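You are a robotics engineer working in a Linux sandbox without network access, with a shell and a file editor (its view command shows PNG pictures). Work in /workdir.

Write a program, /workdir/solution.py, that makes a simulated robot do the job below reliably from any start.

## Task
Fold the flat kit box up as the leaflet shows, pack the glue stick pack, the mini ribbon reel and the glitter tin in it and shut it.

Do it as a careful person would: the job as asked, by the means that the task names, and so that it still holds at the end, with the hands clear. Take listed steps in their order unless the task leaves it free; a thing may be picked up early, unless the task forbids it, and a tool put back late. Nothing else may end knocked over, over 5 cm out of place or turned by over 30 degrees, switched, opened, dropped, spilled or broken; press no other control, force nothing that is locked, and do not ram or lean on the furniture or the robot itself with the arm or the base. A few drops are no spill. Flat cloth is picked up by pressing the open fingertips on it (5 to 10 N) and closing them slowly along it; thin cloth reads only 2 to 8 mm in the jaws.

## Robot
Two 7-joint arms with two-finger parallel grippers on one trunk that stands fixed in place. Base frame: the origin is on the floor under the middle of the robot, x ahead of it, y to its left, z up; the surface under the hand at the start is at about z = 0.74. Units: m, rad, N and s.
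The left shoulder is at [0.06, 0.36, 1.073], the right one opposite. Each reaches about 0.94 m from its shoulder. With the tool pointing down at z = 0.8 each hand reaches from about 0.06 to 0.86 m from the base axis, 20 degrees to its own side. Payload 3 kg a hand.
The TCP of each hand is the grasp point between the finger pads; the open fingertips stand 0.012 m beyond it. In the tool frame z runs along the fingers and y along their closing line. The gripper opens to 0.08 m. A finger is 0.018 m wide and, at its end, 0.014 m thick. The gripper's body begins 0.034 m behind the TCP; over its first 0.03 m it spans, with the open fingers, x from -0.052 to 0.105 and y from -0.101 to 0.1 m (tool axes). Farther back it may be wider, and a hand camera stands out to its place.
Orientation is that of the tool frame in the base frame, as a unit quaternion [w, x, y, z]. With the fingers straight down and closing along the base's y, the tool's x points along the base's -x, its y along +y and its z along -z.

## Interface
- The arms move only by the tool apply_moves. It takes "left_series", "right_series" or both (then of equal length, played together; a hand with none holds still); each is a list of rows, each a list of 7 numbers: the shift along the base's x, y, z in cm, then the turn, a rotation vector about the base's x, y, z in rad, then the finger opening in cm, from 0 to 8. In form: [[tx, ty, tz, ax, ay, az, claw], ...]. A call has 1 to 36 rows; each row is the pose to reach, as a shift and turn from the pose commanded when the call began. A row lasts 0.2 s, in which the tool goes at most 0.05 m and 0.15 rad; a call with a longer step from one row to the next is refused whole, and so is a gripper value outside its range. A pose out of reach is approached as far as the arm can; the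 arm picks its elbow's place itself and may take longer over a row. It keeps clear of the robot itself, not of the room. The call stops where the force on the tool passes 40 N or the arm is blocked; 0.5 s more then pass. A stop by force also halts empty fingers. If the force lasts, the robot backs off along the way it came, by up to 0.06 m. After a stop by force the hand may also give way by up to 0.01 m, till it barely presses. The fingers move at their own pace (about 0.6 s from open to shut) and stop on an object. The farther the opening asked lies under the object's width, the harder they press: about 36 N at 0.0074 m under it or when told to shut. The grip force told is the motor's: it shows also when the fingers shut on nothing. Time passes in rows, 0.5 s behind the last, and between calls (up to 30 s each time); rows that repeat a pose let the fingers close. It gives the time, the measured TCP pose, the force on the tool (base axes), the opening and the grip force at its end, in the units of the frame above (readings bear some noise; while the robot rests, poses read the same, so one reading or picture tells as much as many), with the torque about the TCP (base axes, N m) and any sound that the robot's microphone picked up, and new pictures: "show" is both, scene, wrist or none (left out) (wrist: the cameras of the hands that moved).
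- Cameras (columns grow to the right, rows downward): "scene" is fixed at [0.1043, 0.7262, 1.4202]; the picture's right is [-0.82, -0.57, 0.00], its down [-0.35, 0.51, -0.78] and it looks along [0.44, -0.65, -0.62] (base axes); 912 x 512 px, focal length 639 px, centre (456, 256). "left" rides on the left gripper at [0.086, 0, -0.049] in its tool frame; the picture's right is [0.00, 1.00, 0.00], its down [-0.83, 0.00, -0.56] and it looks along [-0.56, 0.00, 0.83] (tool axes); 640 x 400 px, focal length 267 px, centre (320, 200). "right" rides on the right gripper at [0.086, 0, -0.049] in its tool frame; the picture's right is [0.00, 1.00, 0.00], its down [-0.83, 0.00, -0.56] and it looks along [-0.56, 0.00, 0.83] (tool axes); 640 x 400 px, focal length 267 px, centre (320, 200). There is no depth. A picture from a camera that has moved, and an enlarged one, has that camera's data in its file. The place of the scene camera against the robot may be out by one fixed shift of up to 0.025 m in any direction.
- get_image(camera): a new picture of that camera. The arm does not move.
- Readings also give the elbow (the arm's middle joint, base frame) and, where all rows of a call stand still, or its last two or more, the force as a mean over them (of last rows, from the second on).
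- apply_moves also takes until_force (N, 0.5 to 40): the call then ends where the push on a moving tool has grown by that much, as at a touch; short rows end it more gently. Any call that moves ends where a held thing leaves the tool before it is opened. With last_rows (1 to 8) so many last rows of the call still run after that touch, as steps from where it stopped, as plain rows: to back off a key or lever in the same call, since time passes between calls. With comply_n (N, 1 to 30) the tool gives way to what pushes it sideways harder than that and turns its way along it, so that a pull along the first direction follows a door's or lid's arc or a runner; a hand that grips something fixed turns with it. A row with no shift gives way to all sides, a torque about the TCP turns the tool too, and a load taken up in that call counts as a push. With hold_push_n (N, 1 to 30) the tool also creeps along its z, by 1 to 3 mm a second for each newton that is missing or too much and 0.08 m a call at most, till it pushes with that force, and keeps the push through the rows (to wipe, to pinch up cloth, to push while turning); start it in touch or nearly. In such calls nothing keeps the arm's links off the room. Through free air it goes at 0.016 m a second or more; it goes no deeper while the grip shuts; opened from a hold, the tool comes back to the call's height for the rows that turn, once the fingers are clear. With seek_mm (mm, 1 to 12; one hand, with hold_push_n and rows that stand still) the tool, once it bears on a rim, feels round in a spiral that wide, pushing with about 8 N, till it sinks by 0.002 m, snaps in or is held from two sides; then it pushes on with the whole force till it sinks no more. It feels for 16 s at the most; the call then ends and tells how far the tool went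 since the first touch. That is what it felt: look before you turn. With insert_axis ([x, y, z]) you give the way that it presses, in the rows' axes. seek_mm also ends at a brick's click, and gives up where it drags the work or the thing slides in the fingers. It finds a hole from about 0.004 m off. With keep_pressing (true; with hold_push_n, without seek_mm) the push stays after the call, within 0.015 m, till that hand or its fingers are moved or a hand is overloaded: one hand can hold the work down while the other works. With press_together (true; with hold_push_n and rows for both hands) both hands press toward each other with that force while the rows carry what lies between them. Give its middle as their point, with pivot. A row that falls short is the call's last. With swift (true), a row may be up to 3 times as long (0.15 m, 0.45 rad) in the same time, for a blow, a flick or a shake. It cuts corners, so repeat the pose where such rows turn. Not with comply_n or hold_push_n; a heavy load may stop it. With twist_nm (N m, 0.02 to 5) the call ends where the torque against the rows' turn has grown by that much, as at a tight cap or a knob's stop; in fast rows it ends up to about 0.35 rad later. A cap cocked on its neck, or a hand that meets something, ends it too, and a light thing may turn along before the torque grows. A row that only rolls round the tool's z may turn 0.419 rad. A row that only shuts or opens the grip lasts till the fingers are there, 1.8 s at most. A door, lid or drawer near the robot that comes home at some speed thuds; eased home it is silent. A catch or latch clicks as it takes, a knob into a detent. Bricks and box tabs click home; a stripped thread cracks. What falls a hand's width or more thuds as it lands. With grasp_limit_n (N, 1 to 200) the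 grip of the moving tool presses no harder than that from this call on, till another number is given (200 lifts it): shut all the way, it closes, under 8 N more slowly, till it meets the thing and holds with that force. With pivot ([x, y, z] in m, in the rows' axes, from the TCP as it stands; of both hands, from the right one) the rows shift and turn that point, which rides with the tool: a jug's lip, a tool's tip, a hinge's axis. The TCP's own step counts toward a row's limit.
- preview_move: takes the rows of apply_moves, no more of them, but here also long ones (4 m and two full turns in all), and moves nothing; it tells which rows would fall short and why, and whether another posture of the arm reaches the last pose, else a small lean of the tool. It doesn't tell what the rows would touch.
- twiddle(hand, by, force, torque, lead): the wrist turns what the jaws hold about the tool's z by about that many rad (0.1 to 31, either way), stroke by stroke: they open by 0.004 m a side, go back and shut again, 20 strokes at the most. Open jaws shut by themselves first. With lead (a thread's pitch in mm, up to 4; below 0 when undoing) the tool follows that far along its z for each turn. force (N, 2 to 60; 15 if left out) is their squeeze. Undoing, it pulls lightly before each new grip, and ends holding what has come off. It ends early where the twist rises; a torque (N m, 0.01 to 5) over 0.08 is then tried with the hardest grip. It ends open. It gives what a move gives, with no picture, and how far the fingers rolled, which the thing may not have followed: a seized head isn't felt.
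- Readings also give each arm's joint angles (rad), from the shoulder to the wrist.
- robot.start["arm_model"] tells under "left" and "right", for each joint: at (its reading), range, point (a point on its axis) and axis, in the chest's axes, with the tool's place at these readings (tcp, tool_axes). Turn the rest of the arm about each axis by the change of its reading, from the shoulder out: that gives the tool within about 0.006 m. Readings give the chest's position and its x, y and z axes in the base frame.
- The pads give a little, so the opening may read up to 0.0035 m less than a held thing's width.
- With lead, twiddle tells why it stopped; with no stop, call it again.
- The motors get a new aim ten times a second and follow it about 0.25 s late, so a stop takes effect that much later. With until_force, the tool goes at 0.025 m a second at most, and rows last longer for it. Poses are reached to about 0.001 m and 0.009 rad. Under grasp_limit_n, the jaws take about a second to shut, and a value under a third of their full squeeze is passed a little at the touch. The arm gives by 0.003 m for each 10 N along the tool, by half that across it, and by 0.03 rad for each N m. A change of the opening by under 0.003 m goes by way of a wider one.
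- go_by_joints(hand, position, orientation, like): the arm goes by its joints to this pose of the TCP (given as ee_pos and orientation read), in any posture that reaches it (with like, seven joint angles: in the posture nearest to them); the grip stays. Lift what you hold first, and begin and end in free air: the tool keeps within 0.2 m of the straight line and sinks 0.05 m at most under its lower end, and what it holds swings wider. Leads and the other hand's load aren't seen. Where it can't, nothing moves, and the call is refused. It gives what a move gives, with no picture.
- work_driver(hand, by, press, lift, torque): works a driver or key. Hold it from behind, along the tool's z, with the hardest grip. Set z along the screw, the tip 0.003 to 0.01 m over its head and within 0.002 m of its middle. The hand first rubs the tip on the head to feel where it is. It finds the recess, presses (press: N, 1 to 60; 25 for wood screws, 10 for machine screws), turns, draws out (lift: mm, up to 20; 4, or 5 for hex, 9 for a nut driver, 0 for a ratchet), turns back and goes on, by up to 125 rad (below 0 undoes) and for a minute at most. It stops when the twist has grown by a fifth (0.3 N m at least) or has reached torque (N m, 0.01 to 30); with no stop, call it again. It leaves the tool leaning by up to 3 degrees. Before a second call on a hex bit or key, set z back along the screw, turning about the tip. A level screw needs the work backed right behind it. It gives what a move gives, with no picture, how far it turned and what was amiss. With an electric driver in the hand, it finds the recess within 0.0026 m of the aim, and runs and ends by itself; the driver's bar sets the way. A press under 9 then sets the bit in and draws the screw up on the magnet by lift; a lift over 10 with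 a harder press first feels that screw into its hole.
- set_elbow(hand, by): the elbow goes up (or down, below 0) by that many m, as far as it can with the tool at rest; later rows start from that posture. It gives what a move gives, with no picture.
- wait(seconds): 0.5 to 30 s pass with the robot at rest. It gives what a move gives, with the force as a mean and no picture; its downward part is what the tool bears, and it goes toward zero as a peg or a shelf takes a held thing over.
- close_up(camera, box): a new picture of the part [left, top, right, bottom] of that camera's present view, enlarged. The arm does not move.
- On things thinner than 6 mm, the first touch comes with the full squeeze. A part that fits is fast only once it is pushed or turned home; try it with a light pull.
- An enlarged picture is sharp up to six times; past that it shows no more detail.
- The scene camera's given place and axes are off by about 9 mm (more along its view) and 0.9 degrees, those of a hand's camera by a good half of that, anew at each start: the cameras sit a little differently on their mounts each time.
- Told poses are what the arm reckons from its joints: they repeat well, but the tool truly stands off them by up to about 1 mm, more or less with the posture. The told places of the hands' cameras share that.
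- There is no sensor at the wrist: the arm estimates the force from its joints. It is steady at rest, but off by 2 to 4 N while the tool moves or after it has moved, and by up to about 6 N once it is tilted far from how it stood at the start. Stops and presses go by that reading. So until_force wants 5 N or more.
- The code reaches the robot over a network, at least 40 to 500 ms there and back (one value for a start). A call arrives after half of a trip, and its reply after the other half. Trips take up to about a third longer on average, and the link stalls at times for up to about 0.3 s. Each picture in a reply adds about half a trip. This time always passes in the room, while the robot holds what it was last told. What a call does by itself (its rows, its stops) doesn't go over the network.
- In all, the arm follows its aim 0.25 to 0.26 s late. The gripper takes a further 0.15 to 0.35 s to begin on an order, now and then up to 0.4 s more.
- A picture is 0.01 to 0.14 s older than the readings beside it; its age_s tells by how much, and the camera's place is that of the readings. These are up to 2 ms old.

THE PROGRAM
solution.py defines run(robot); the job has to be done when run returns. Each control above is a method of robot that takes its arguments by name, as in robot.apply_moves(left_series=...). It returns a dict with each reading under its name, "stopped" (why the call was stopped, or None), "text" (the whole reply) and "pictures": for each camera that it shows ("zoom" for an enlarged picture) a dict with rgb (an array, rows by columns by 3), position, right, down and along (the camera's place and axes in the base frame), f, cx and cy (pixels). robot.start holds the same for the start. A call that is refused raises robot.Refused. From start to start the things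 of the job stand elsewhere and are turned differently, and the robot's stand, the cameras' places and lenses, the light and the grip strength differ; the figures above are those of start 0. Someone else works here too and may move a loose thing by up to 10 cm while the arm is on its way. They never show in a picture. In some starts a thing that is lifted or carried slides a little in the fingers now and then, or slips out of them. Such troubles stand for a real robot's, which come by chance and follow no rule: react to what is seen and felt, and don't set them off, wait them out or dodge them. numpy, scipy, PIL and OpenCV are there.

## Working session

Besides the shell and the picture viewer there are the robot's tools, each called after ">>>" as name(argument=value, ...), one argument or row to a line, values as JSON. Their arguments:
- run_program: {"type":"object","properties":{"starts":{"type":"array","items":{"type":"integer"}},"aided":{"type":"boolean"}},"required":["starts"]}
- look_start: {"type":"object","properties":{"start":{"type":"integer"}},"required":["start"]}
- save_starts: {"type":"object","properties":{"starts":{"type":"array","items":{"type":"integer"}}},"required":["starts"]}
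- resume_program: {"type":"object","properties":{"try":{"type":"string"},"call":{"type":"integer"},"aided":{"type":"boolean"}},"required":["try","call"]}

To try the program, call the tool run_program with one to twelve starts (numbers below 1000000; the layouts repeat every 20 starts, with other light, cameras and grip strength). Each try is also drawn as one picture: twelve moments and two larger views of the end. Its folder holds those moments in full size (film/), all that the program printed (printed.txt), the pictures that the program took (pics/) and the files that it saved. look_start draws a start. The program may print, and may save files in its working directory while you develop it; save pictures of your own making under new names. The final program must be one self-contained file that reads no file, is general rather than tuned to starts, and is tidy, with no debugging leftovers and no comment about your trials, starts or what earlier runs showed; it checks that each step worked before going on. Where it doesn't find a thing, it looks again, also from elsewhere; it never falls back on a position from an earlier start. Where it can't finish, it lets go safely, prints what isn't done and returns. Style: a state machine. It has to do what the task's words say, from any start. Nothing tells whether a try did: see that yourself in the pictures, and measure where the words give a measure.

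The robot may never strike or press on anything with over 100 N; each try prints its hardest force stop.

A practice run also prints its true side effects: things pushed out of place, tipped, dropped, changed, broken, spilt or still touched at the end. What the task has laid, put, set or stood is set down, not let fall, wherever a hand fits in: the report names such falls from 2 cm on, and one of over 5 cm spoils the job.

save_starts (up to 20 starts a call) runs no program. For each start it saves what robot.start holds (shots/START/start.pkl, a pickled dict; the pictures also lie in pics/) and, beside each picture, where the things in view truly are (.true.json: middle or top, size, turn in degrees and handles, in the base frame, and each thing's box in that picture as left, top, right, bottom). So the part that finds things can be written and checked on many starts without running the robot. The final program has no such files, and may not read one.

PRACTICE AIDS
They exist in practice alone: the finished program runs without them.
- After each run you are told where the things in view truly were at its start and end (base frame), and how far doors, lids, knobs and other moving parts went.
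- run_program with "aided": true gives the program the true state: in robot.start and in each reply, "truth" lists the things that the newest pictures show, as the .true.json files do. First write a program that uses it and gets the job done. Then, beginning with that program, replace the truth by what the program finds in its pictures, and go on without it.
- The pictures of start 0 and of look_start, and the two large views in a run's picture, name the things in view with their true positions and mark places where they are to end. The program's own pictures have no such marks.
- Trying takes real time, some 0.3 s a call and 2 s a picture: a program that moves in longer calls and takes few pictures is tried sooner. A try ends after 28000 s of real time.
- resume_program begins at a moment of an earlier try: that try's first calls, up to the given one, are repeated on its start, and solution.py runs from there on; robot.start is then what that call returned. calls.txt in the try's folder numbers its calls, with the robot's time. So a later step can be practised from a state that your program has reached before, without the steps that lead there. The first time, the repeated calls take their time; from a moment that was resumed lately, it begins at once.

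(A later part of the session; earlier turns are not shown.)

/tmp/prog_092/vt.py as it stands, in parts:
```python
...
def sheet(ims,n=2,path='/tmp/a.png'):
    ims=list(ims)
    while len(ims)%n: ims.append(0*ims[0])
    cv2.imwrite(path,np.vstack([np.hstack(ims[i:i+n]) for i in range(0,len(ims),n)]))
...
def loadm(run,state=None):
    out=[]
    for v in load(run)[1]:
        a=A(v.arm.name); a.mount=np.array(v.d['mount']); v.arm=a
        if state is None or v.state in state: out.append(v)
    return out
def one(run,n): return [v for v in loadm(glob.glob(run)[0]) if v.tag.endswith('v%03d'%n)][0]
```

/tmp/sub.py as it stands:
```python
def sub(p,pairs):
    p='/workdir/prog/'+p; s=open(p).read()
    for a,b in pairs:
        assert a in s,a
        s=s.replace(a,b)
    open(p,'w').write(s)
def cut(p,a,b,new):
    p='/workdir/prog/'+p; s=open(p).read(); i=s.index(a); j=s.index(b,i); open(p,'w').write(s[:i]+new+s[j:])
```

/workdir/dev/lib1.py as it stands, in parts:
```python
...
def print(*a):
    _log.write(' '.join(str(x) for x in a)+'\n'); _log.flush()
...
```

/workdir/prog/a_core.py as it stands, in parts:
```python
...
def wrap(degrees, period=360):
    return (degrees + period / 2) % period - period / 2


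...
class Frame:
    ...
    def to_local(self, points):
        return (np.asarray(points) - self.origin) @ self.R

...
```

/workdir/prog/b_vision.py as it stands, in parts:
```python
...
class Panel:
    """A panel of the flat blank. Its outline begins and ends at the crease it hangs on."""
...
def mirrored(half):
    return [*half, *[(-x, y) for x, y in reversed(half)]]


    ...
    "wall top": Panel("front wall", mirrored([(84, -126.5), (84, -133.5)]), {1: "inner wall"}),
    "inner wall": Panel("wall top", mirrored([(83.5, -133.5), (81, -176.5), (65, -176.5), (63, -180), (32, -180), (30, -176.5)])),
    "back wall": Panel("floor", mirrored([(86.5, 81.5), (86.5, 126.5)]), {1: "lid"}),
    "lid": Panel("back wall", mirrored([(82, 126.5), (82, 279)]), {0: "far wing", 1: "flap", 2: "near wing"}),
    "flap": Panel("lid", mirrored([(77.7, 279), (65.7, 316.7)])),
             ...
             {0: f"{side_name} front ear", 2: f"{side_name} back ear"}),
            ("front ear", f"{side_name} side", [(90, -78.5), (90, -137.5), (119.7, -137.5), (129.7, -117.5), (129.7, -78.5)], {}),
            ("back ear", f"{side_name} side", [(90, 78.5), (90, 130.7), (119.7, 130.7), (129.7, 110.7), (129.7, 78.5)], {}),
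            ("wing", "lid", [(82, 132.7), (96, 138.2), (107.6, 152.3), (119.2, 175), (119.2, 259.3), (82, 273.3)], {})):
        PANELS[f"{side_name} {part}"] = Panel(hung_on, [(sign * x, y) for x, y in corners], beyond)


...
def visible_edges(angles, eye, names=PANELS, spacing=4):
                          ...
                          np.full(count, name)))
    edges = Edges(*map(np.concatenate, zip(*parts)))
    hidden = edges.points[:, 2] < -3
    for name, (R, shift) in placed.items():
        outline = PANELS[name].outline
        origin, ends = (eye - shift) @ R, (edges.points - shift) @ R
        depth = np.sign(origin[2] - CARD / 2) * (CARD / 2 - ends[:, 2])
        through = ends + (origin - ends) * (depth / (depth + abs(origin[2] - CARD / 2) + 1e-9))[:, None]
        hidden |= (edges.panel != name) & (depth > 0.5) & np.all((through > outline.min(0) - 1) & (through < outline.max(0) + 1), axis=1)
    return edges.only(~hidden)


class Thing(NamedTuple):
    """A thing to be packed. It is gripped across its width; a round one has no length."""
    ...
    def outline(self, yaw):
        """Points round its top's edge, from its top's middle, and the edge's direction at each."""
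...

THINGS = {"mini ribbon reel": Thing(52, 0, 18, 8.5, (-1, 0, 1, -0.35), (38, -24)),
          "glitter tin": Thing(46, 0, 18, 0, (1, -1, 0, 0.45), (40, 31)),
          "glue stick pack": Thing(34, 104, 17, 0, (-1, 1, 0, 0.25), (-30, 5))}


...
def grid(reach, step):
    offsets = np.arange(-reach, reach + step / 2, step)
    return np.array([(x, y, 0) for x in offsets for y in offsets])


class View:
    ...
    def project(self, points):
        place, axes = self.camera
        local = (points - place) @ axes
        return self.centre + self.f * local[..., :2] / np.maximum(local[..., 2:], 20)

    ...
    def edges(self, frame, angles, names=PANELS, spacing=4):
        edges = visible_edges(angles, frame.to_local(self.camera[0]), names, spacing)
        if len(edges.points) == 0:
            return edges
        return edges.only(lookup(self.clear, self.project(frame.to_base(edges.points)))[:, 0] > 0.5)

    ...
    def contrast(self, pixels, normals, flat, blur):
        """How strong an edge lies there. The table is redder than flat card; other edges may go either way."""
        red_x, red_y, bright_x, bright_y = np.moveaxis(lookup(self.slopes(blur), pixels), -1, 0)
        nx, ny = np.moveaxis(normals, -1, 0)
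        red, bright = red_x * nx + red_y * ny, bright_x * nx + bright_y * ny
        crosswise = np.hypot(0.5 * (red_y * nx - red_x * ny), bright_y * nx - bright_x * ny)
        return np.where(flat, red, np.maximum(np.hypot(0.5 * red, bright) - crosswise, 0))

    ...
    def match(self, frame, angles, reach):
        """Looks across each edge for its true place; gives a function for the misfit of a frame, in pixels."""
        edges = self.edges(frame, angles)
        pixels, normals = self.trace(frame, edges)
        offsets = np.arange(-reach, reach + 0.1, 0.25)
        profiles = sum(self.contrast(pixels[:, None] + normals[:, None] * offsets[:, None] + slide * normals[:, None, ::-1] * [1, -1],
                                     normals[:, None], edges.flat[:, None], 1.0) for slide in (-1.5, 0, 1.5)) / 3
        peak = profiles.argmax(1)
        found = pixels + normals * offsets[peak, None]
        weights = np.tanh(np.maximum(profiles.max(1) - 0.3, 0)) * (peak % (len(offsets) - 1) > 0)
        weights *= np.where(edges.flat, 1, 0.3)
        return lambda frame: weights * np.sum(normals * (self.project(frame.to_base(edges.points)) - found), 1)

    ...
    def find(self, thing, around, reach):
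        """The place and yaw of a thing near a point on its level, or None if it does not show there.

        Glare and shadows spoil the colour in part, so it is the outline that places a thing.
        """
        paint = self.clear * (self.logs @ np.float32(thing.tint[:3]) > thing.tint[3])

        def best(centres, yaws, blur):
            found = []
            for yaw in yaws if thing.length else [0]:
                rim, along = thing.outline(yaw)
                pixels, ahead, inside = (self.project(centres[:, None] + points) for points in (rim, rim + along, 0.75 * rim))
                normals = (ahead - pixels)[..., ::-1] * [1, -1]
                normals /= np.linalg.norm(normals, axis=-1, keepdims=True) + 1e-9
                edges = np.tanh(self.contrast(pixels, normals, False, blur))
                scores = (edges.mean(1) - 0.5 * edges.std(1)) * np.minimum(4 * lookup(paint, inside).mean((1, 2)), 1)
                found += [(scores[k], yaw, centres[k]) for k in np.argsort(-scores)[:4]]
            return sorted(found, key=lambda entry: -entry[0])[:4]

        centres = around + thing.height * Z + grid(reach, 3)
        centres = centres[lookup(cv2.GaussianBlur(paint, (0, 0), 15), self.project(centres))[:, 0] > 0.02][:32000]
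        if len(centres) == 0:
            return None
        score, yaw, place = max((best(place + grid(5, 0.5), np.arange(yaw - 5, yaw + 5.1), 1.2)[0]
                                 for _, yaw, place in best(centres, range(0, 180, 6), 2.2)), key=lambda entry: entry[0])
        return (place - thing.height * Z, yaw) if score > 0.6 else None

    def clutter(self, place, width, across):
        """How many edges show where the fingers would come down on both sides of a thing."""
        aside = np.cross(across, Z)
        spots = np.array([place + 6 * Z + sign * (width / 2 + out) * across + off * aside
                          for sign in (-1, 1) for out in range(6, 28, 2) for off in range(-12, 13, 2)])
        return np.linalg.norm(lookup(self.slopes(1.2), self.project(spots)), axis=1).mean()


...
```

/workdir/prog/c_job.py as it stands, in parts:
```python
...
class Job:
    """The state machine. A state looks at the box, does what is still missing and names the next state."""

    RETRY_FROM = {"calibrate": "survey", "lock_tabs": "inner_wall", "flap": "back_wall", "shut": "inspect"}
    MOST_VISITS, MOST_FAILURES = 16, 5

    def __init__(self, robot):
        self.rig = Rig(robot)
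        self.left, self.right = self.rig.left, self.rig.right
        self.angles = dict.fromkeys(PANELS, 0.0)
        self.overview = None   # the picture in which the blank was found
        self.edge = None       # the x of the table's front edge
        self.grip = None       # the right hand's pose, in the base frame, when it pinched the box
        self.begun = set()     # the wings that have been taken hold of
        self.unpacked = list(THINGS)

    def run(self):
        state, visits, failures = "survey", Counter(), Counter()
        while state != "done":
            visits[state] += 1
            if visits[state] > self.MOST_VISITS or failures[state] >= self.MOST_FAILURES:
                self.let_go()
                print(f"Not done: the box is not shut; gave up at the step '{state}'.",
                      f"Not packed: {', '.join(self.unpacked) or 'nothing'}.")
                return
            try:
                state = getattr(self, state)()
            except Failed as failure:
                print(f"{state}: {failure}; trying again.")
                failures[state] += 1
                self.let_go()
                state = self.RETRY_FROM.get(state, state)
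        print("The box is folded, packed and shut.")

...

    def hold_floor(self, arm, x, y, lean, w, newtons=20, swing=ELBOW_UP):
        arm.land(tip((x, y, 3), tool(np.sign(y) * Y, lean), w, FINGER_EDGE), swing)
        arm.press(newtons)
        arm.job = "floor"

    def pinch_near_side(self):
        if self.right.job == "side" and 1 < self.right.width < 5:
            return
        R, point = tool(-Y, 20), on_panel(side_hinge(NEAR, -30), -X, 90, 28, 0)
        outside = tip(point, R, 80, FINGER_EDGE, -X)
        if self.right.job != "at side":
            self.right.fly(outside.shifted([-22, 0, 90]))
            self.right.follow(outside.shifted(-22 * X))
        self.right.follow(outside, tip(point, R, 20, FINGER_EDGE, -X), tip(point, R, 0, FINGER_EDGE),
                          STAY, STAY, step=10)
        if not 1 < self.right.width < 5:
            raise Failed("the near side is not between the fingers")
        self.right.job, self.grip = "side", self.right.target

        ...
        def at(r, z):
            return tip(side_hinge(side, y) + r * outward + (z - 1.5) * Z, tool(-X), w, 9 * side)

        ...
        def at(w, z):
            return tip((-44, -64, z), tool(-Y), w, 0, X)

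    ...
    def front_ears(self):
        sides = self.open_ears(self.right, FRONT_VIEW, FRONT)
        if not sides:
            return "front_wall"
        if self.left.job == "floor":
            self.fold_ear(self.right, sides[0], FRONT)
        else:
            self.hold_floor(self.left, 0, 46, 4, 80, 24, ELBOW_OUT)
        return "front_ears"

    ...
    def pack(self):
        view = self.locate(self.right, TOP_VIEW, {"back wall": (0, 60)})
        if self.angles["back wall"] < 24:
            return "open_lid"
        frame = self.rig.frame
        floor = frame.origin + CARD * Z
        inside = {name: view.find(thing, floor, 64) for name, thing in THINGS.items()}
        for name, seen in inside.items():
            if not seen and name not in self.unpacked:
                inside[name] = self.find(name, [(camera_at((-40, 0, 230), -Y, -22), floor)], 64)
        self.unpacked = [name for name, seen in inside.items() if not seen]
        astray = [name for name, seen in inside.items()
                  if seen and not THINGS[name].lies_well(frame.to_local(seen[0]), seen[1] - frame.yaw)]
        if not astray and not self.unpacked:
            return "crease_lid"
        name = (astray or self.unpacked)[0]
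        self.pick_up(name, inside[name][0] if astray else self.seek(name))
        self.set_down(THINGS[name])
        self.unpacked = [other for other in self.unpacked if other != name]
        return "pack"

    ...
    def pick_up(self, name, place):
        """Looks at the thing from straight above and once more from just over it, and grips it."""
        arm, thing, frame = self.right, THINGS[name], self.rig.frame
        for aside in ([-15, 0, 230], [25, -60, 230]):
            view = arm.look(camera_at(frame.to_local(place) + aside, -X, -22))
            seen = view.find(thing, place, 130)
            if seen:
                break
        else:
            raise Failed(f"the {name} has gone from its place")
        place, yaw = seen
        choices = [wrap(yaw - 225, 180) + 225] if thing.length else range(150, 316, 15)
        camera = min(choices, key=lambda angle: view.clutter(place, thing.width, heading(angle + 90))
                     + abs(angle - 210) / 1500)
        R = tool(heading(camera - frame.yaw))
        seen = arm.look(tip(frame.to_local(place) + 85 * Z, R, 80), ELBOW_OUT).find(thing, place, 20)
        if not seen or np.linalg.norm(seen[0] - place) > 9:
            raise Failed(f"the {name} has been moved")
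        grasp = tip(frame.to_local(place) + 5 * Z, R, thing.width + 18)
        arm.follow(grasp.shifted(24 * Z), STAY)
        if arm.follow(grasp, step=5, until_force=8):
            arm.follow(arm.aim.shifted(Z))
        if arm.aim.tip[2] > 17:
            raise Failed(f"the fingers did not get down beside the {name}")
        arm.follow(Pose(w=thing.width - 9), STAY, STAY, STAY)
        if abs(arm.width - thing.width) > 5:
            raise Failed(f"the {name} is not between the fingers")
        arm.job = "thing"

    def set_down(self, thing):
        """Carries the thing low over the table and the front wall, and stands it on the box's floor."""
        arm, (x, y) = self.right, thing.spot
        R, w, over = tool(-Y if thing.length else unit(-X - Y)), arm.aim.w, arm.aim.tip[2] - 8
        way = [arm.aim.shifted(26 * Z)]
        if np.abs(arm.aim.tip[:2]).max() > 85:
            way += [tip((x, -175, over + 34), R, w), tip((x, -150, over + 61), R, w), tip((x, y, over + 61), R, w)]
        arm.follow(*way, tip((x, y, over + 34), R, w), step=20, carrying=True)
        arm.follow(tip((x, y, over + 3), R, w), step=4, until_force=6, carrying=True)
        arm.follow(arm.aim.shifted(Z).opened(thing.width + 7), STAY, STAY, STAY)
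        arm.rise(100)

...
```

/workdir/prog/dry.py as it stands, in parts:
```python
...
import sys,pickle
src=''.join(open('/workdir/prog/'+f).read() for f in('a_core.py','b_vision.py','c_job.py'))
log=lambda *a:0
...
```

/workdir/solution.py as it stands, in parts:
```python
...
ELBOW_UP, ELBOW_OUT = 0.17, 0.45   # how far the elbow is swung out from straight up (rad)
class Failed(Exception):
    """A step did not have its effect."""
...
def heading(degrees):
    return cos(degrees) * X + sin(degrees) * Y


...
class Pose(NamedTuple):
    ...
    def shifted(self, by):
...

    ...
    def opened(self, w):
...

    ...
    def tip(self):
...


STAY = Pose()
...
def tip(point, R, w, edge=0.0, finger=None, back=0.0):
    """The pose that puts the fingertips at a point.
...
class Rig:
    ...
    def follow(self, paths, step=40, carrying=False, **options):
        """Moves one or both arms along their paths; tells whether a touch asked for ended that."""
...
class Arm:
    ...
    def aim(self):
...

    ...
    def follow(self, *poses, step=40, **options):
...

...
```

```bash
cd /workdir; dev/L2 12
```

```text
095_start61/
 #near_side 15: pry; pry; #far_side 52: pry; pry; loc 95 L=86/92; #front_wall 158: stop 171 row 14 (left): F 40 N ;
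!FAILED 173 a move was cut short (stopped in row 14 (left hand): the force on the tool passed its limit at 40 N (the readings are f at [0.1 10.4 1. ] L=74 R=74 lf=88 rf=87 rb=88 F=14 T=10 I=35 w79.6/30.4; #front_wall 186: loc 188 F=-0/12 I=22/0; #lock_tabs 230: palm; palm; palm; #seat_tabs 261: top 48.4; #pack 336:
!FAILED 364 the glitter tin has been moved at [-0.2 0.8 1. ] rb=88 T=83 I=96 B=34 Lid=4 lw=86 rw=89 fl=46 w79.8/80.0; #shut 421: tuck -1; tuck 3; tuck 3; #inspect 434: slope -1.0; top 48.2; slope -1.0; END done [1.2 0. 1. ] L=89 R=89 F=89 T=89 I=92 B=87 Lid=93 lw=88 rw=89 fl=85 w79.8/79.8;
095_start62/
 #near_side 13: pry; pry; #far_side 50: pry; pry; #lock_tabs 217: palm; #seat_tabs 228: top 48.0; #pack 303: find 311 mini MISSED; #shut 371: tuck -1; tuck 2; tuck 0; #inspect 384: slope -1.0; top 48.0; slope -1.0; END done [0.8 1.3 1. ] L=89 R=89 rf=90 F=89 T=88 I=92 B=87 Lid=93 lw=89 rw=89 fl=85 w80.1/79.8;
095_start65/
 #near_side 13: pry; pry; #far_side 50: pry; pry; #lock_tabs 219: palm; #seat_tabs 230: top 47.9; #pack 305: find 329 glit MISSED; #shut 373: tuck -0; tuck 3; tuck 4; #inspect 386: slope 1.0; top 48.2; slope -1.0; END done [0.1 1.4 1. ] L=89 R=89 rf=90 F=89 T=88 I=92 B=87 Lid=93 lw=88 rw=89 fl=85 w79.9/79.9;
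095_start67/
 #near_side 13: pry; #far_side 43: stop 54 row 8 (right): F 40 N ; pry; pry; #lock_tabs 209: palm; palm; #seat_tabs 231: top 48.5; #shut 372: tuck 0; tuck 4; tuck 3; #inspect 385: slope -1.0; top 48.2; slope -1.0; END done [0.4 -2.5 1. ] L=89 R=89 rf=90 F=89 T=89 I=91 B=87 Lid=93 lw=89 rw=90 fl=85 w80.0/79.6;
095_start70/
 #near_side 13: pry; pry; #far_side 50: pry; pry; #lock_tabs 193: palm; #seat_tabs 204: top 48.6; #shut 345: tuck 2; tuck 4; tuck 4; #inspect 358: loc 362 ERR [3.5 -3.1] -0.2; slope 1.0; top 48.5; loc 372 ERR [3.4 -3.3] 0.3; slope -1.0; END done [-3.7 3.2 1. ] L=89 R=89 rf=90 F=89 T=89 I=92 B=87 Lid=93 lw=88 rw=89 fl=85 w80.0/80.0;
095_start71/
 #near_side 13: pry; pry; #far_side 50: pry; pry; #back_ears 97: loc 107 L=76/82; loc 118 L=90/96; loc 129 L=76/82; #lock_tabs 215: palm; palm; #seat_tabs 236: loc 239 ERR [2.8 -2.5] 0.3; top 48.5; #back_wall 244: loc 254 ERR [2.8 -2.2] 0.5; #wings 268: loc 271 ERR [3.3 -2.5] 0.1; #shut 377: tuck 1; tuck 5; tuck 4; #inspect 390: slope 1.0; top 48.2; slope 1.0; END done [-0.1 -0.8 1. ] L=89 R=89 rf=90 F=89 T=89 I=92 B=87 Lid=93 lw=89 rw=89 fl=85 w79.9/79.9;
095_start73/
 #near_side 13: pry; pry; #far_side 50: pry; pry; loc 93 L=84/90; #front_wall 156: loc 173 ERR [-1.7 3.1] 1.1; #inner_wall 177: short 194 row 1: the arm can't take that pose from this posture; short by 0.0 m and 0.052 rad); #lock_tabs 195: palm; #seat_tabs 206: top 48.9; #pack 282:
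!FAILED 297 the fingers did not get down beside the mini ribbon reel at [1.1 1.9 1. ] L=89 R=89 lb=90 B=34 Lid=4 lw=90 rw=90 fl=47 w80.0/70.1; #pack 308: find 344 glue MISSED; #shut 372: tuck 2; tuck 4; tuck 3; #inspect 385: slope -1.0; top 48.8; slope -1.0; END done [0.9 1.7 1. ] L=89 R=89 F=89 T=89 I=91 B=87 Lid=93 lw=90 rw=90 fl=85 w80.0/79.6;
095_start74/
 #near_side 13: pry; pry; #far_side 50: pry; pry; #inner_wall 177: loc 180 T=6/40 I=21/66; #lock_tabs 193: palm; palm; #seat_tabs 215: top 49.0; #shut 356: tuck 1; tuck 2; tuck 5; #inspect 369: slope 1.0; top 48.7; slope -1.0; END done [-1.7 -0.3 1. ] L=89 R=89 rf=90 F=89 T=88 I=92 B=87 Lid=93 lw=88 rw=89 fl=85 w79.8/79.8;
095_start75/
 #near_side 13: pry; pry; pry; pry; #far_side 66: pry; pry; #front_wall 172: loc 189 T=18/5 I=5/20; #inner_wall 193: loc 196 T=18/40 I=5/66; stop 208 row 26 (right): F 40 N ;
!FAILED 210 a move was cut short (stopped in row 26 (right hand): the force on the tool passed its limit at 40 N (the readings are  at [0.4 1.8 1. ] L=92 R=92 rf=90 rb=93 F=87 T=91 I=13 w56.8/43.9; #inner_wall 223: loc 226 T=50/5 I=5/20; #lock_tabs 242: palm; #seat_tabs 253: top 47.8; #shut 394: tuck 0; tuck 3; tuck 2; #inspect 407: slope -1.0; top 47.8; slope -1.0; END done [0.4 2. 1. ] L=89 R=89 F=89 T=89 I=92 B=87 Lid=93 lw=88 rw=88 fl=85 w79.9/79.9;
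095_start77/
 #near_side 15: pry; pry; loc 45 agree 0.52; #far_side 52: pry; pry; #front_ears 131: loc 158 L=75/82; #inner_wall 179: loc 182 T=4/40 I=22/66; #lock_tabs 195: palm; palm; #seat_tabs 217: top 47.9; #pack 293: find 333 glue err [-2.5 -5. ]; #shut 359: tuck 1; tuck 4; tuck 3; #inspect 372: loc 376 ERR [1. 0.2] -1.6; slope -1.0; top 47.9; slope -1.0; END done [-1. 0.4 1. ] L=89 R=89 rf=90 F=89 T=88 I=92 B=87 Lid=93 lw=89 rw=89 fl=85 w80.0/80.0;
095_start78/
 #near_side 17: pry; pry; #far_side 54: pry; pry; #front_ears 133: loc 160 L=76/82; #lock_tabs 197: palm; #seat_tabs 209: top 47.7; #pack 284: find 308 glit MISSED; #shut 352: tuck 1; tuck 5; tuck 4; #inspect 365: slope -1.0; top 47.4; slope -1.0; END done [-2.3 -1.5 1. ] L=89 R=89 rf=90 F=89 T=89 I=91 B=87 Lid=93 lw=88 rw=89 fl=85 w79.4/79.6;
095_start79/
 #near_side 17: pry; pry; #far_side 54: pry; pry; #inner_wall 181: loc 184 T=4/40 I=22/66; #lock_tabs 197: palm; #seat_tabs 209: top 47.9; #pack 284: find 292 mini MISSED; find 310 glit MISSED; #shut 354: tuck 0; tuck 6; tuck 3; #inspect 367: slope -1.0; top 47.9; slope -1.0; END done [-1.8 0.9 1. ] L=89 R=89 rf=90 F=89 T=88 I=93 B=87 Lid=93 lw=88 rw=89 fl=85 w79.9/79.7;
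```

```bash
cd /workdir; cat > /tmp/t1.py <<'E'
exec(open('/workdir/prog/vt.py').read())
import os
for run in sorted(glob.glob('runs/095_start*')):
    if not os.path.isdir(run): continue
    v=loadm(run,['crease_lid'])[0]
    print(run[5:],' '.join('%s %s %.0f'%(n[:4],v.tf.to_local(np.array(v.T[n]['centre'])*1000).round().astype(int),wrap(v.T[n]['yaw']-v.tf.yaw,180)) for n in THINGS))
E
python3 /tmp/t1.py; find . -iname "*leaf*" | head; ls runs/00[1-3]*/pics | grep -i zoom | head
```

```text
095_start61 mini [ 37 -26  12] -66 glit [42 31 12] 33 glue [-30   3  11] -90
095_start62 mini [ 38 -26  12] -2 glit [41 29 12] -88 glue [-30   4  11] -90
095_start65 mini [ 38 -27  12] -0 glit [41 29 12] 5 glue [-29   0  11] 90
095_start67 mini [ 38 -24  12] -64 glit [40 32 12] 75 glue [-29   4  11] 90
095_start70 mini [ 37 -26  12] -71 glit [41 28 12] 85 glue [-28   1  11] 90
095_start71 mini [ 36 -27  12] 5 glit [40 30 12] -4 glue [-30   4  11] -90
095_start73 mini [ 37 -27  12] -33 glit [39 29 12] 63 glue [-31   3  11] -90
095_start74 mini [ 38 -25  12] -70 glit [40 29 12] 71 glue [-29   0  11] -90
095_start75 mini [ 37 -27  12] -61 glit [40 28 12] -11 glue [-30   2  11] 90
095_start77 mini [ 39 -25  12] -61 glit [42 30 12] -86 glue [-29   8  11] -90
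095_start78 mini [ 38 -24  12] -58 glit [41 32 12] 83 glue [-29   5  11] -90
095_start79 mini [ 38 -25  12] -66 glit [41 31 12] -90 glue [-29   3  11] -90
./runs/003_start4/leaf2.png
./runs/003_start4/leaf.png
./runs/003_start4/leaf1.png
./runs/003_start4/leaf2.pkl
./runs/003_start4/leaf1.pkl
./runs/003_start4/leaf4.pkl
./runs/003_start4/leaf0.png
./runs/003_start4/leaf4.png
./runs/003_start4/leaf3.png
./runs/003_start4/leaf0.pkl
002_zoom.json
002_zoom.png
003_zoom.json
003_zoom.png
004_zoom.json
004_zoom.png
005_zoom.json
005_zoom.png
006_zoom.json
006_zoom.png
```

```bash
cd /workdir; python3 -c "
from PIL import Image
im=Image.open('runs/003_start4/leaf.png'); print(im.size); im.thumbnail((1200,1200)); im.save('/tmp/a.png')"
```

```text
(640, 400)
```

View /tmp/a.png

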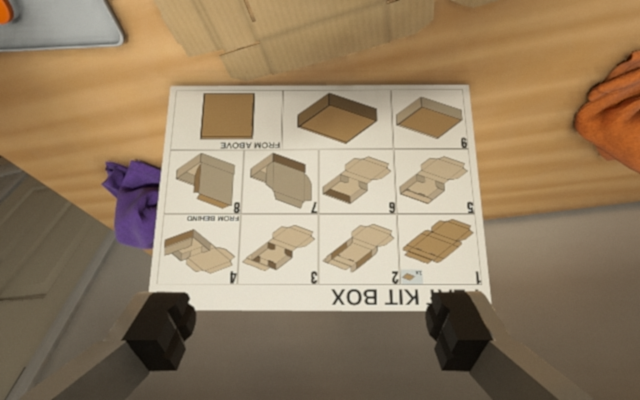

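```bash
cd /workdir; python3 -c "
from PIL import Image
for n in (0,1,2,3,4): print(Image.open('runs/003_start4/leaf%d.png'%n).size)
im=Image.open('runs/003_start4/leaf.png').rotate(180).crop((140,80,500,330)).resize((1440,1000),Image.LANCZOS); im.save('/tmp/a.png')"
```

```text
(640, 400)
(640, 400)
(640, 400)
(640, 400)
(640, 400)
```

View /tmp/a.png

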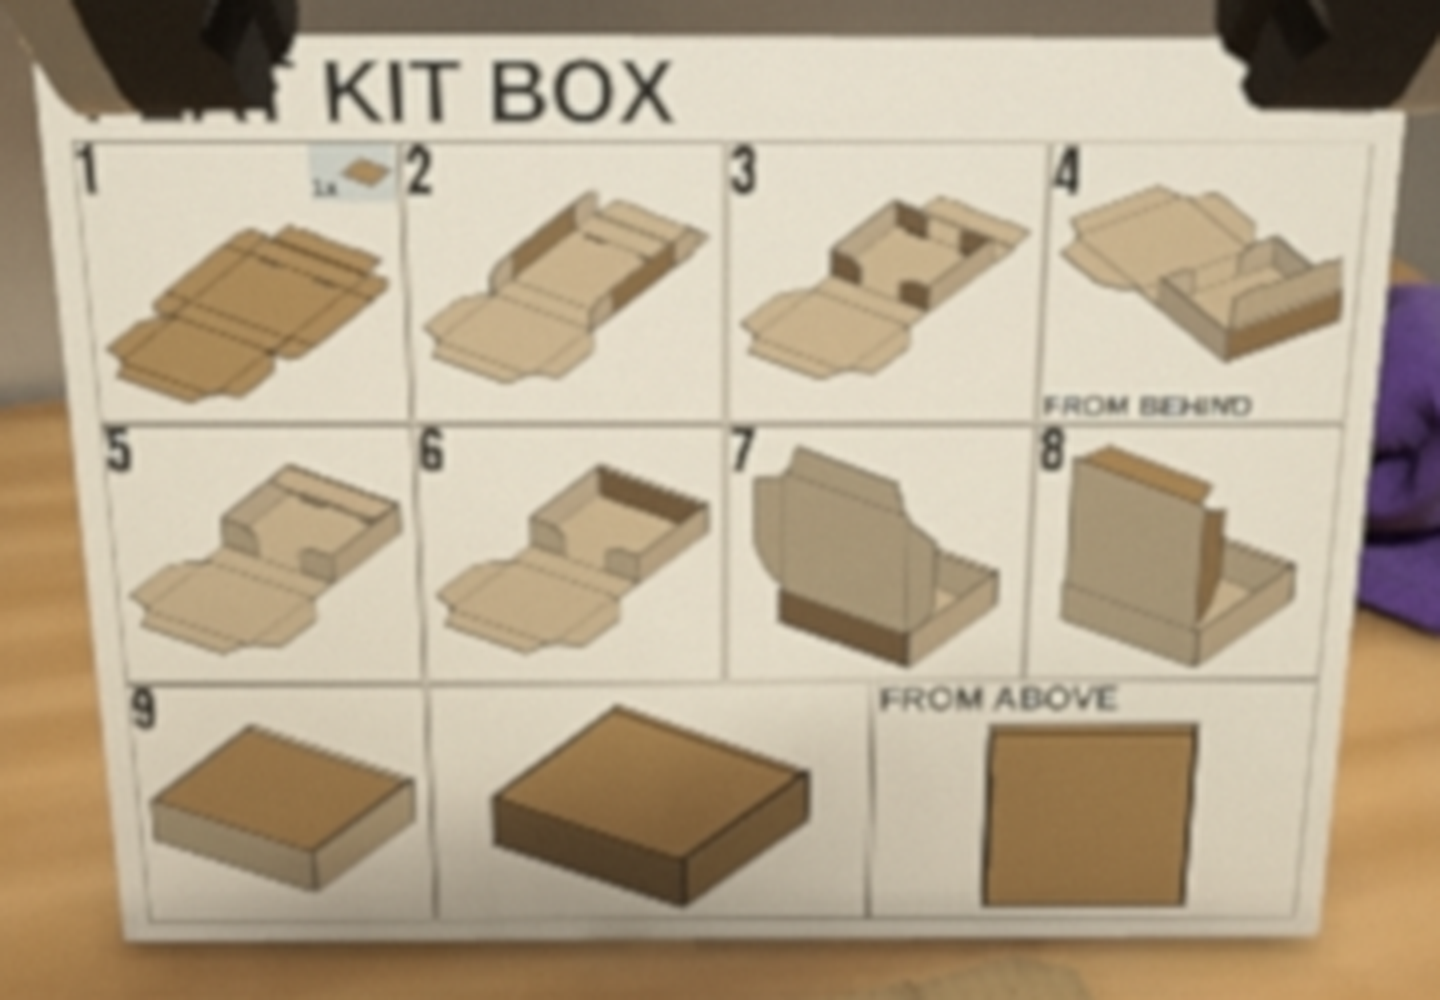

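```bash
cd /workdir; grep -l "load slipped" runs/*/log.txt; cat > /tmp/t1.py <<'E'
exec(open('/workdir/prog/vt.py').read())
ims=[]
for s,n,k in ((62,311,'mini'),(65,329,'glit'),(73,344,'glue'),(78,308,'glit'),(79,292,'mini'),(79,310,'glit'),(77,333,'glue'),(73,294,'mini'),(61,364,'glit')):
    try: v=one('runs/095_start%d'%s,n)
    except IndexError: print('no',s,n); continue
    nm=[x for x in THINGS if x.startswith(k)][0]; im=v.rgb[:,:,::-1].copy(); p=v.project(np.array(v.T[nm]['centre'])*1000)
    cv2.circle(im,tuple(int(x) for x in p),3,(0,0,255),-1); cv2.putText(im,v.tag+' '+k,(5,18),0,.6,(0,0,255),2); ims.append(cv2.resize(im,None,fx=.8,fy=.8))
sheet(ims,3)
E
python3 /tmp/t1.py; ls runs/095_start73/v29*
```

```text
runs/095_start73/v290.pkl
runs/095_start73/v292.pkl
runs/095_start73/v294.pkl
```

View /tmp/a.png

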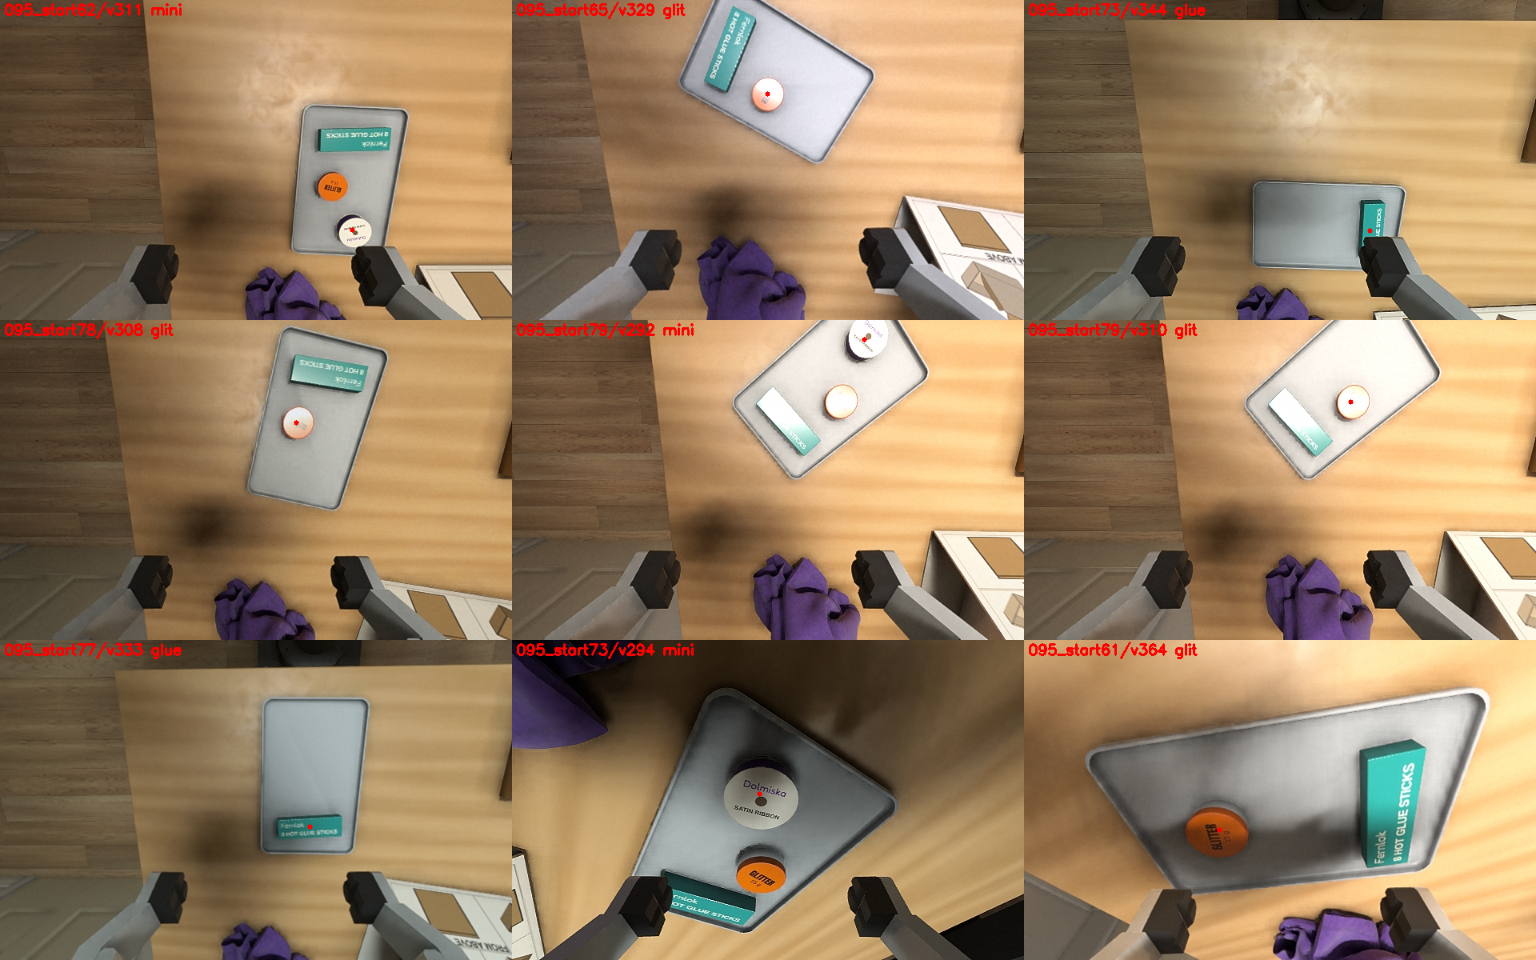

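```bash
cd /workdir; for f in runs/0[89]*/log.txt; do awk -v f=$f '/^[a-z_]+ [0-9]+ t=/{s=$1} /FAILED/{fl=$2} /loc .* moved/{print f, s, "lastfail", fl, $0}' $f; done | sed 's/runs.//; s/.log.txt//; s/  */ /g' | cut -c1-110 | tail -32; grep -h "FAILED" runs/0[89]*/log.txt | grep -E "moved|gone|get down|between the" | sed -E 's/FAILED [0-9]+//' | sort | uniq -c
```

```text
086_start8 near_side lastfail loc 41 moved [4. 1.] 0.9 L=18/18
086_start8 far_side lastfail loc 64 moved [6. 3.] 0.7 L=74/78
086_start8 far_side lastfail loc 75 moved [-3. 3.] 1.3 R=19/16
086_start9 near_side lastfail loc 41 moved [5. 2.] 0.7 L=24/24
086_start9 far_side lastfail 70 loc 106 moved [-3. 2.] 1.1 R=23/26
086_start9 front_ears lastfail 194 loc 209 moved [15. 24.] 2.1 lf=46/46
086_start9 front_wall lastfail 194 loc 244 moved [-0. 5.] 0.9
087_start19 near_side lastfail loc 45 moved [5. 2.] 1.1 L=24/22
087_start19 far_side lastfail loc 85 moved [-5. 3.] 1.8 R=22/22
087_start19 back_ears lastfail loc 99 moved [ 3. -3.] 0.8
087_start19 front_ears lastfail 180 loc 195 moved [ 4. 15.] -0.8 lf=68/68
087_start2 near_side lastfail loc 41 moved [8. 1.] 1.0 L=21/20
087_start2 far_side lastfail loc 81 moved [-5. 3.] 1.6 R=20/18
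087_start2 inspect lastfail loc 400 moved [ 6. -2.] -0.8 rw=88/102
087_start2 inspect lastfail loc 448 moved [-6. -0.] 0.2 ERR [-5.6 0.1] 0.3 rw=88/102
087_start2 inspect lastfail loc 472 moved [-8. -0.] 0.1 rw=88/102
087_start2 inspect lastfail loc 480 moved [ 8. -0.] 0.1 ERR [5.8 0.1] 0.3 Lid=93/86 rw=88/102
087_start2 inspect lastfail loc 496 moved [-6. -0.] 0.3 ERR [-5.7 0.4] 0.3 rw=88/102
087_start2 inspect lastfail loc 504 moved [7. 1.] -0.6 rw=88/102
087_start7 near_side lastfail 7 loc 63 moved [13. 2.] 1.3 L=18/20
087_start7 far_side lastfail 7 loc 105 moved [-2. 5.] 1.6 agree 0.54 R=22/16
087_start7 front_ears lastfail 171 loc 186 moved [11. 24.] 0.2 L=73/74 lf=51/50
087_start7 front_ears lastfail 201 loc 216 moved [ 6. 15.] -0.7 lf=66/66
090_start25 front_wall lastfail 182 loc 195 moved [ 1. 52.] 0.1
090_start36 far_side lastfail loc 86 moved [-7. 6.] 7.3 agree 0.45 ERR [ 4.3 -0.6] -1.0 L=104/96 R=-0/30
090_start36 far_side lastfail 196 loc 211 moved [-11. 8.] 16.6
090_start37 front_wall lastfail 175 loc 188 moved [ 1. 53.] 0.2
092_start43 wings lastfail 277 loc 293 moved [ -7. -22.] -0.4 agree 0.48 F=52/90 T=45/88 I=63/92 lw=0/28 rw=1/
092_start44 inspect lastfail 443 loc 458 moved [ -1. -36.] -0.1 T=76/88 B=-0/38 fl=63/48
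092_start44 inspect lastfail 470 loc 485 moved [ -0. -27.] -0.3 B=-1/38 fl=63/48
092_start44 inspect lastfail 498 loc 513 moved [ 0. -103.] -1.0 B=-0/38 Lid=22/10 fl=63/48
092_start53 front_wall lastfail 192 loc 206 moved [ 1. 42.] 0.1
      1  the box has moved under the hand
      1  the fingers did not get down beside the glitter tin
      1  the fingers did not get down beside the mini ribbon reel
      1  the flap is not between the fingers
      1  the glitter tin has been moved
      1  the glitter tin is not between the fingers
     11  the glue stick pack has gone from its place
     19  the mini ribbon reel has been moved
      3  the robot refused a move (it found no way there; nothing moved)
      4  the wing is not between the fingers
```

```bash
cd /workdir; for f in $(grep -l "refused a move" runs/0[89]*/log.txt); do echo $f; grep -B4 -A4 "refused a move" $f | cut -c1-140 | tr '\n' ';' | sed 's/  */ /g' | cut -c1-700; echo; done; grep -n -i "refus" runs/090_start25/calls.txt; sed -n '/^3[0-9][0-9] /p' runs/090_start25/calls.txt | head -0
```

```text
runs/090_start25/log.txt
 + 352 t=698.0; find 357 glit MISSED; + 370 t=729.2; + 386 t=759.1;FAILED 387 the robot refused a move (it found no way there; nothing moved); at [-0.4 1.8 1. ] L=89 R=89 lf=90 lb=90 rb=90 F=89 T=84 I=95 B=33 Lid=4 lw=82 fl=46 w80.0/40.7;pack 399 t=772.9;crease_lid 401 t=776.6;shut 413 t=803.0;

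runs/090_start26/log.txt
 at [-0.6 -2.4 1. ] L=75 R=74 lf=-6 rf=-5 lb=86 rb=92 w80.0/80.0;front_ears 143 t=290.8; + 150 t=305.1; + 158 t=325.9;FAILED 162 the robot refused a move (it found no way there; nothing moved); at [-0.2 -2.8 1. ] L=75 R=75 lf=-6 rf=92 lb=86 rb=92 w79.8/79.7;front_ears 174 t=344.4; + 181 t=358.2; short 188 row 2: the arm would meet the other arm; short by 0.003 m and 0.0 rad);

runs/090_start30/log.txt
 short 165 row 2: the arm would meet the other arm; short by 0.031 m and 0.0 rad);front_ears 170 t=339.2; + 178 t=355.0; + 186 t=376.0;FAILED 187 the robot refused a move (it found no way there; nothing moved); at [ 0.7 -0.3 1. ] L=76 R=75 lf=-9 rf=91 lb=88 rb=92 w79.9/29.7;GAVE UP front_ears; END front_ears [ 0.7 -0.3 1. ] L=76 R=75 lf=-9 rf=91 w79.9/79.9;
```

```bash
cd /workdir; cp -r prog /tmp/prog_095; cat > /tmp/e.py <<'E'
import re
exec(open('/tmp/sub.py').read())
p='/workdir/prog/c_job.py'; s=open(p).read(); s=re.sub(r' *log\(.*\n','',s); open(p,'w').write(s)
sub('b_vision.py',[('''THINGS = {"mini ribbon reel": Thing(52, 0, 18, 8.5, (-1, 0, 1, -0.35), (38, -24)),
          "glitter tin": Thing(46, 0, 18, 0, (1, -1, 0, 0.45), (40, 31)),
          "glue stick pack": Thing(34, 104, 17, 0, (-1, 1, 0, 0.25), (-30, 5))}
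''','''THINGS = {"glue stick pack": Thing(34, 104, 17, 0, (-1, 1, 0, 0.25), (-32, 5)),
          "mini ribbon reel": Thing(52, 0, 18, 8.5, (-1, 0, 1, -0.35), (38, -24)),
          "glitter tin": Thing(46, 0, 18, 0, (1, -1, 0, 0.45), (40, 31))}
'''),
('''    "inner wall": Panel("wall top", mirrored([(83.5, -133.5), (81, -176.5), (65, -176.5), (63, -180), (32, -180), (30, -176.5)])),
''','''    "inner wall": Panel("wall top", mirrored([(83.5, -133.5), (81, -176.5), (65, -176.5), (63, -180), (32, -180),
                                              (30, -176.5)])),
'''),
('''            ("front ear", f"{side_name} side", [(90, -78.5), (90, -137.5), (119.7, -137.5), (129.7, -117.5), (129.7, -78.5)], {}),
            ("back ear", f"{side_name} side", [(90, 78.5), (90, 130.7), (119.7, 130.7), (129.7, 110.7), (129.7, 78.5)], {}),
''','''            ("front ear", f"{side_name} side",
             [(90, -78.5), (90, -137.5), (119.7, -137.5), (129.7, -117.5), (129.7, -78.5)], {}),
            ("back ear", f"{side_name} side",
             [(90, 78.5), (90, 130.7), (119.7, 130.7), (129.7, 110.7), (129.7, 78.5)], {}),
'''),
('''        hidden |= (edges.panel != name) & (depth > 0.5) & np.all((through > outline.min(0) - 1) & (through < outline.max(0) + 1), axis=1)
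''','''        covered = np.all((through > outline.min(0) - 1) & (through < outline.max(0) + 1), axis=1)
        hidden |= (edges.panel != name) & (depth > 0.5) & covered
'''),
('''        profiles = sum(self.contrast(pixels[:, None] + normals[:, None] * offsets[:, None] + slide * normals[:, None, ::-1] * [1, -1],
                                     normals[:, None], edges.flat[:, None], 1.0) for slide in (-1.5, 0, 1.5)) / 3
''','''        across, along = pixels[:, None] + normals[:, None] * offsets[:, None], normals[:, None, ::-1] * [1, -1]
        profiles = sum(self.contrast(across + slide * along, normals[:, None], edges.flat[:, None], 1.0)
                       for slide in (-1.5, 0, 1.5)) / 3
'''),
('''                pixels, ahead, inside = (self.project(centres[:, None] + points) for points in (rim, rim + along, 0.75 * rim))
''','''                pixels, ahead, inside = (self.project(centres[:, None] + points)
                                         for points in (rim, rim + along, 0.75 * rim))
'''),
('''        score, yaw, place = max((best(place + grid(5, 0.5), np.arange(yaw - 5, yaw + 5.1), 1.2)[0]
                                 for _, yaw, place in best(centres, range(0, 180, 6), 2.2)), key=lambda entry: entry[0])
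''','''        refined = [best(place + grid(5, 0.5), np.arange(yaw - 5, yaw + 5.1), 1.2)[0]
                   for _, yaw, place in best(centres, range(0, 180, 6), 2.2)]
        score, yaw, place = max(refined, key=lambda entry: entry[0])
'''),
])
sub('c_job.py',[
('0, 46, 4, 80, 24, ELBOW_OUT','0, 46, 4, 80, 22, ELBOW_OUT'),
('MOST_VISITS, MOST_FAILURES = 16, 5','MOST_VISITS, MOST_FAILURES = 24, 8'),
('''        self.unpacked = list(THINGS)
''','''        self.unpacked = list(THINGS)
        self.reaches = Counter()   # how often the hand has gone for each thing
'''),
('''            except Failed as failure:
                print(f"{state}: {failure}; trying again.")''','''            except (Failed, ValueError, IndexError, cv2.error) as failure:   # the latter come of unusable pictures
                print(f"{state}: {failure}; trying again.")'''),
('''        name = (astray or self.unpacked)[0]
''','''        name = min(astray or self.unpacked, key=lambda name: self.reaches[name] // 2)   # an awkward one can wait
        self.reaches[name] += 1
'''),
('''        camera = min(choices, key=lambda angle: view.clutter(place, thing.width, heading(angle + 90))
                     + abs(angle - 210) / 1500)
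''','''        liked = (150, 210, 285)[self.reaches[name] % 3]   # from another side each time, in case of glare
        camera = min(choices, key=lambda angle: view.clutter(place, thing.width, heading(angle + 90))
                     + abs(angle - liked) / 1500)
'''),
('''        arm.follow(arm.aim.shifted(Z).opened(thing.width + 7), STAY, STAY, STAY)
''','''        if arm.aim.tip[2] > over + 20:
            arm.follow(tip((x, y, over + 34), R, w), *way[::-1], step=20, carrying=True)
            raise Failed("something is in the way in the box")
        arm.follow(arm.aim.shifted(Z).opened(thing.width + 7), STAY, STAY, STAY)
'''),
('''    def hold_floor(self, arm, x, y, lean, w, newtons=20, swing=ELBOW_UP):
''','''    def hold_floor(self, arm, x, y, lean, w, newtons=20, swing=ELBOW_UP):
        """Bears on the box's floor with both fingertips."""
'''),
('''            self.hold_floor(self.left, 0, 46, 4, 80, 22, ELBOW_OUT)
        return "front_ears"''','''            self.hold_floor_from_behind()
        return "front_ears"'''),
('''            self.hold_floor(self.left, 0, 46, 4, 80, 22, ELBOW_OUT)
            return "front_wall"''','''            self.hold_floor_from_behind()
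            return "front_wall"'''),
('''    def pinch_near_side(self):''','''    def hold_floor_from_behind(self):
        self.hold_floor(self.left, 0, 46, 4, 80, 22, ELBOW_OUT)

    def pinch_near_side(self):'''),
])
E
python3 /tmp/e.py; prog/mk final; awk 'length>120{print FILENAME": "FNR": "length}' solution.py; python3 -m pyflakes solution.py 2>&1 | head; python3 - <<'E'
import re
s=open('/workdir/solution.py').read()
for n in set(re.findall(r'def (\w+)',s))|set(re.findall(r'^([A-Z_]+) =',s,re.M))|set(re.findall(r'self\.(\w+)',s)):
    if len(re.findall(r'\b'+n+r'\b',s))<2: print('once:',n)
E
awk 'length>120{print FNR": "$0}' solution.py
```

```text
solution.py: 998: 124
solution.py: 1039: 123
solution.py: 1189: 122
python3.13: No module named pyflakes
998:         self.right.follow(STAY, *[at(w, 3) for w in (62, 58, 54, 50, 46, 44)], STAY, hold_push_n=12, insert_axis=[0, 0, -1])
1039:         arm.follow(at(140, 90), at(125, 90), at(112, 90), at(95, 92), STAY, at(95, 92).shifted([0, 20 * end, 70]), step=10)
1189:         """Presses on the doubled wall, which drives its tabs right home; tells whether it stands as high as it should."""
```

```bash
cd /workdir; cat > /tmp/e.py <<'E'
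exec(open('/tmp/sub.py').read())
sub('c_job.py',[
('STAY, hold_push_n=12, insert_axis=[0, 0, -1])','STAY,\n                          hold_push_n=12, insert_axis=[0, 0, -1])'),
('STAY, at(95, 92).shifted([0, 20 * end, 70]), step=10)','STAY,\n                   at(95, 92).shifted([0, 20 * end, 70]), step=10)'),
('Presses on the doubled wall, which drives its tabs right home; tells whether it stands as high as it should.','Presses on the doubled wall, which drives its tabs right home; tells whether its height is right.'),
])
E
python3 /tmp/e.py; prog/mk final; python3 prog/dry.py done 4 12 19 14 8 | cut -c1-150; grep -n -E "log\(|open\(|pickle|truth|print\(" solution.py; wc -l solution.py; cp solution.py /tmp/final_a.py
```

```text
4 (465, 21, 2) done 36 back_ears/l:e1,m0.08@4,el2.41 wings/l:e0,m0.11@4,el2.30 wings/r:e0,m0.05@7,el0.93
12 (407, 204, -27) done 36 back_ears/l:e1,m0.08@4,el2.41 wings/l:e0,m0.11@4,el2.30 wings/r:e0,m0.05@7,el0.93
19 (423, 216, -9) done 36 back_ears/l:e1,m0.08@4,el2.41 wings/l:e0,m0.11@4,el2.30 wings/r:e0,m0.05@7,el0.93
14 (627, 156, 0) done 36 wings/r:e0,m0.05@7,el0.85
8 (389, 140, -34) done 36 near_side/r:e0,m0.05@7,el2.04 back_ears/l:e1,m0.08@4,el2.41 wings/l:e0,m0.11@4,el2.30 wings/r:e0,m0.05@7,el0.93
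534:        self.arm, self.logs = arm, np.log(picture["rgb"].astype(np.float32) + 6)
793:                print(f"Not done: the box is not shut; gave up at the step '{state}'.",
799:                print(f"{state}: {failure}; trying again.")
803:        print("The box is folded, packed and shut.")
818:                print(f"letting go: {failure}")
1474 solution.py
```

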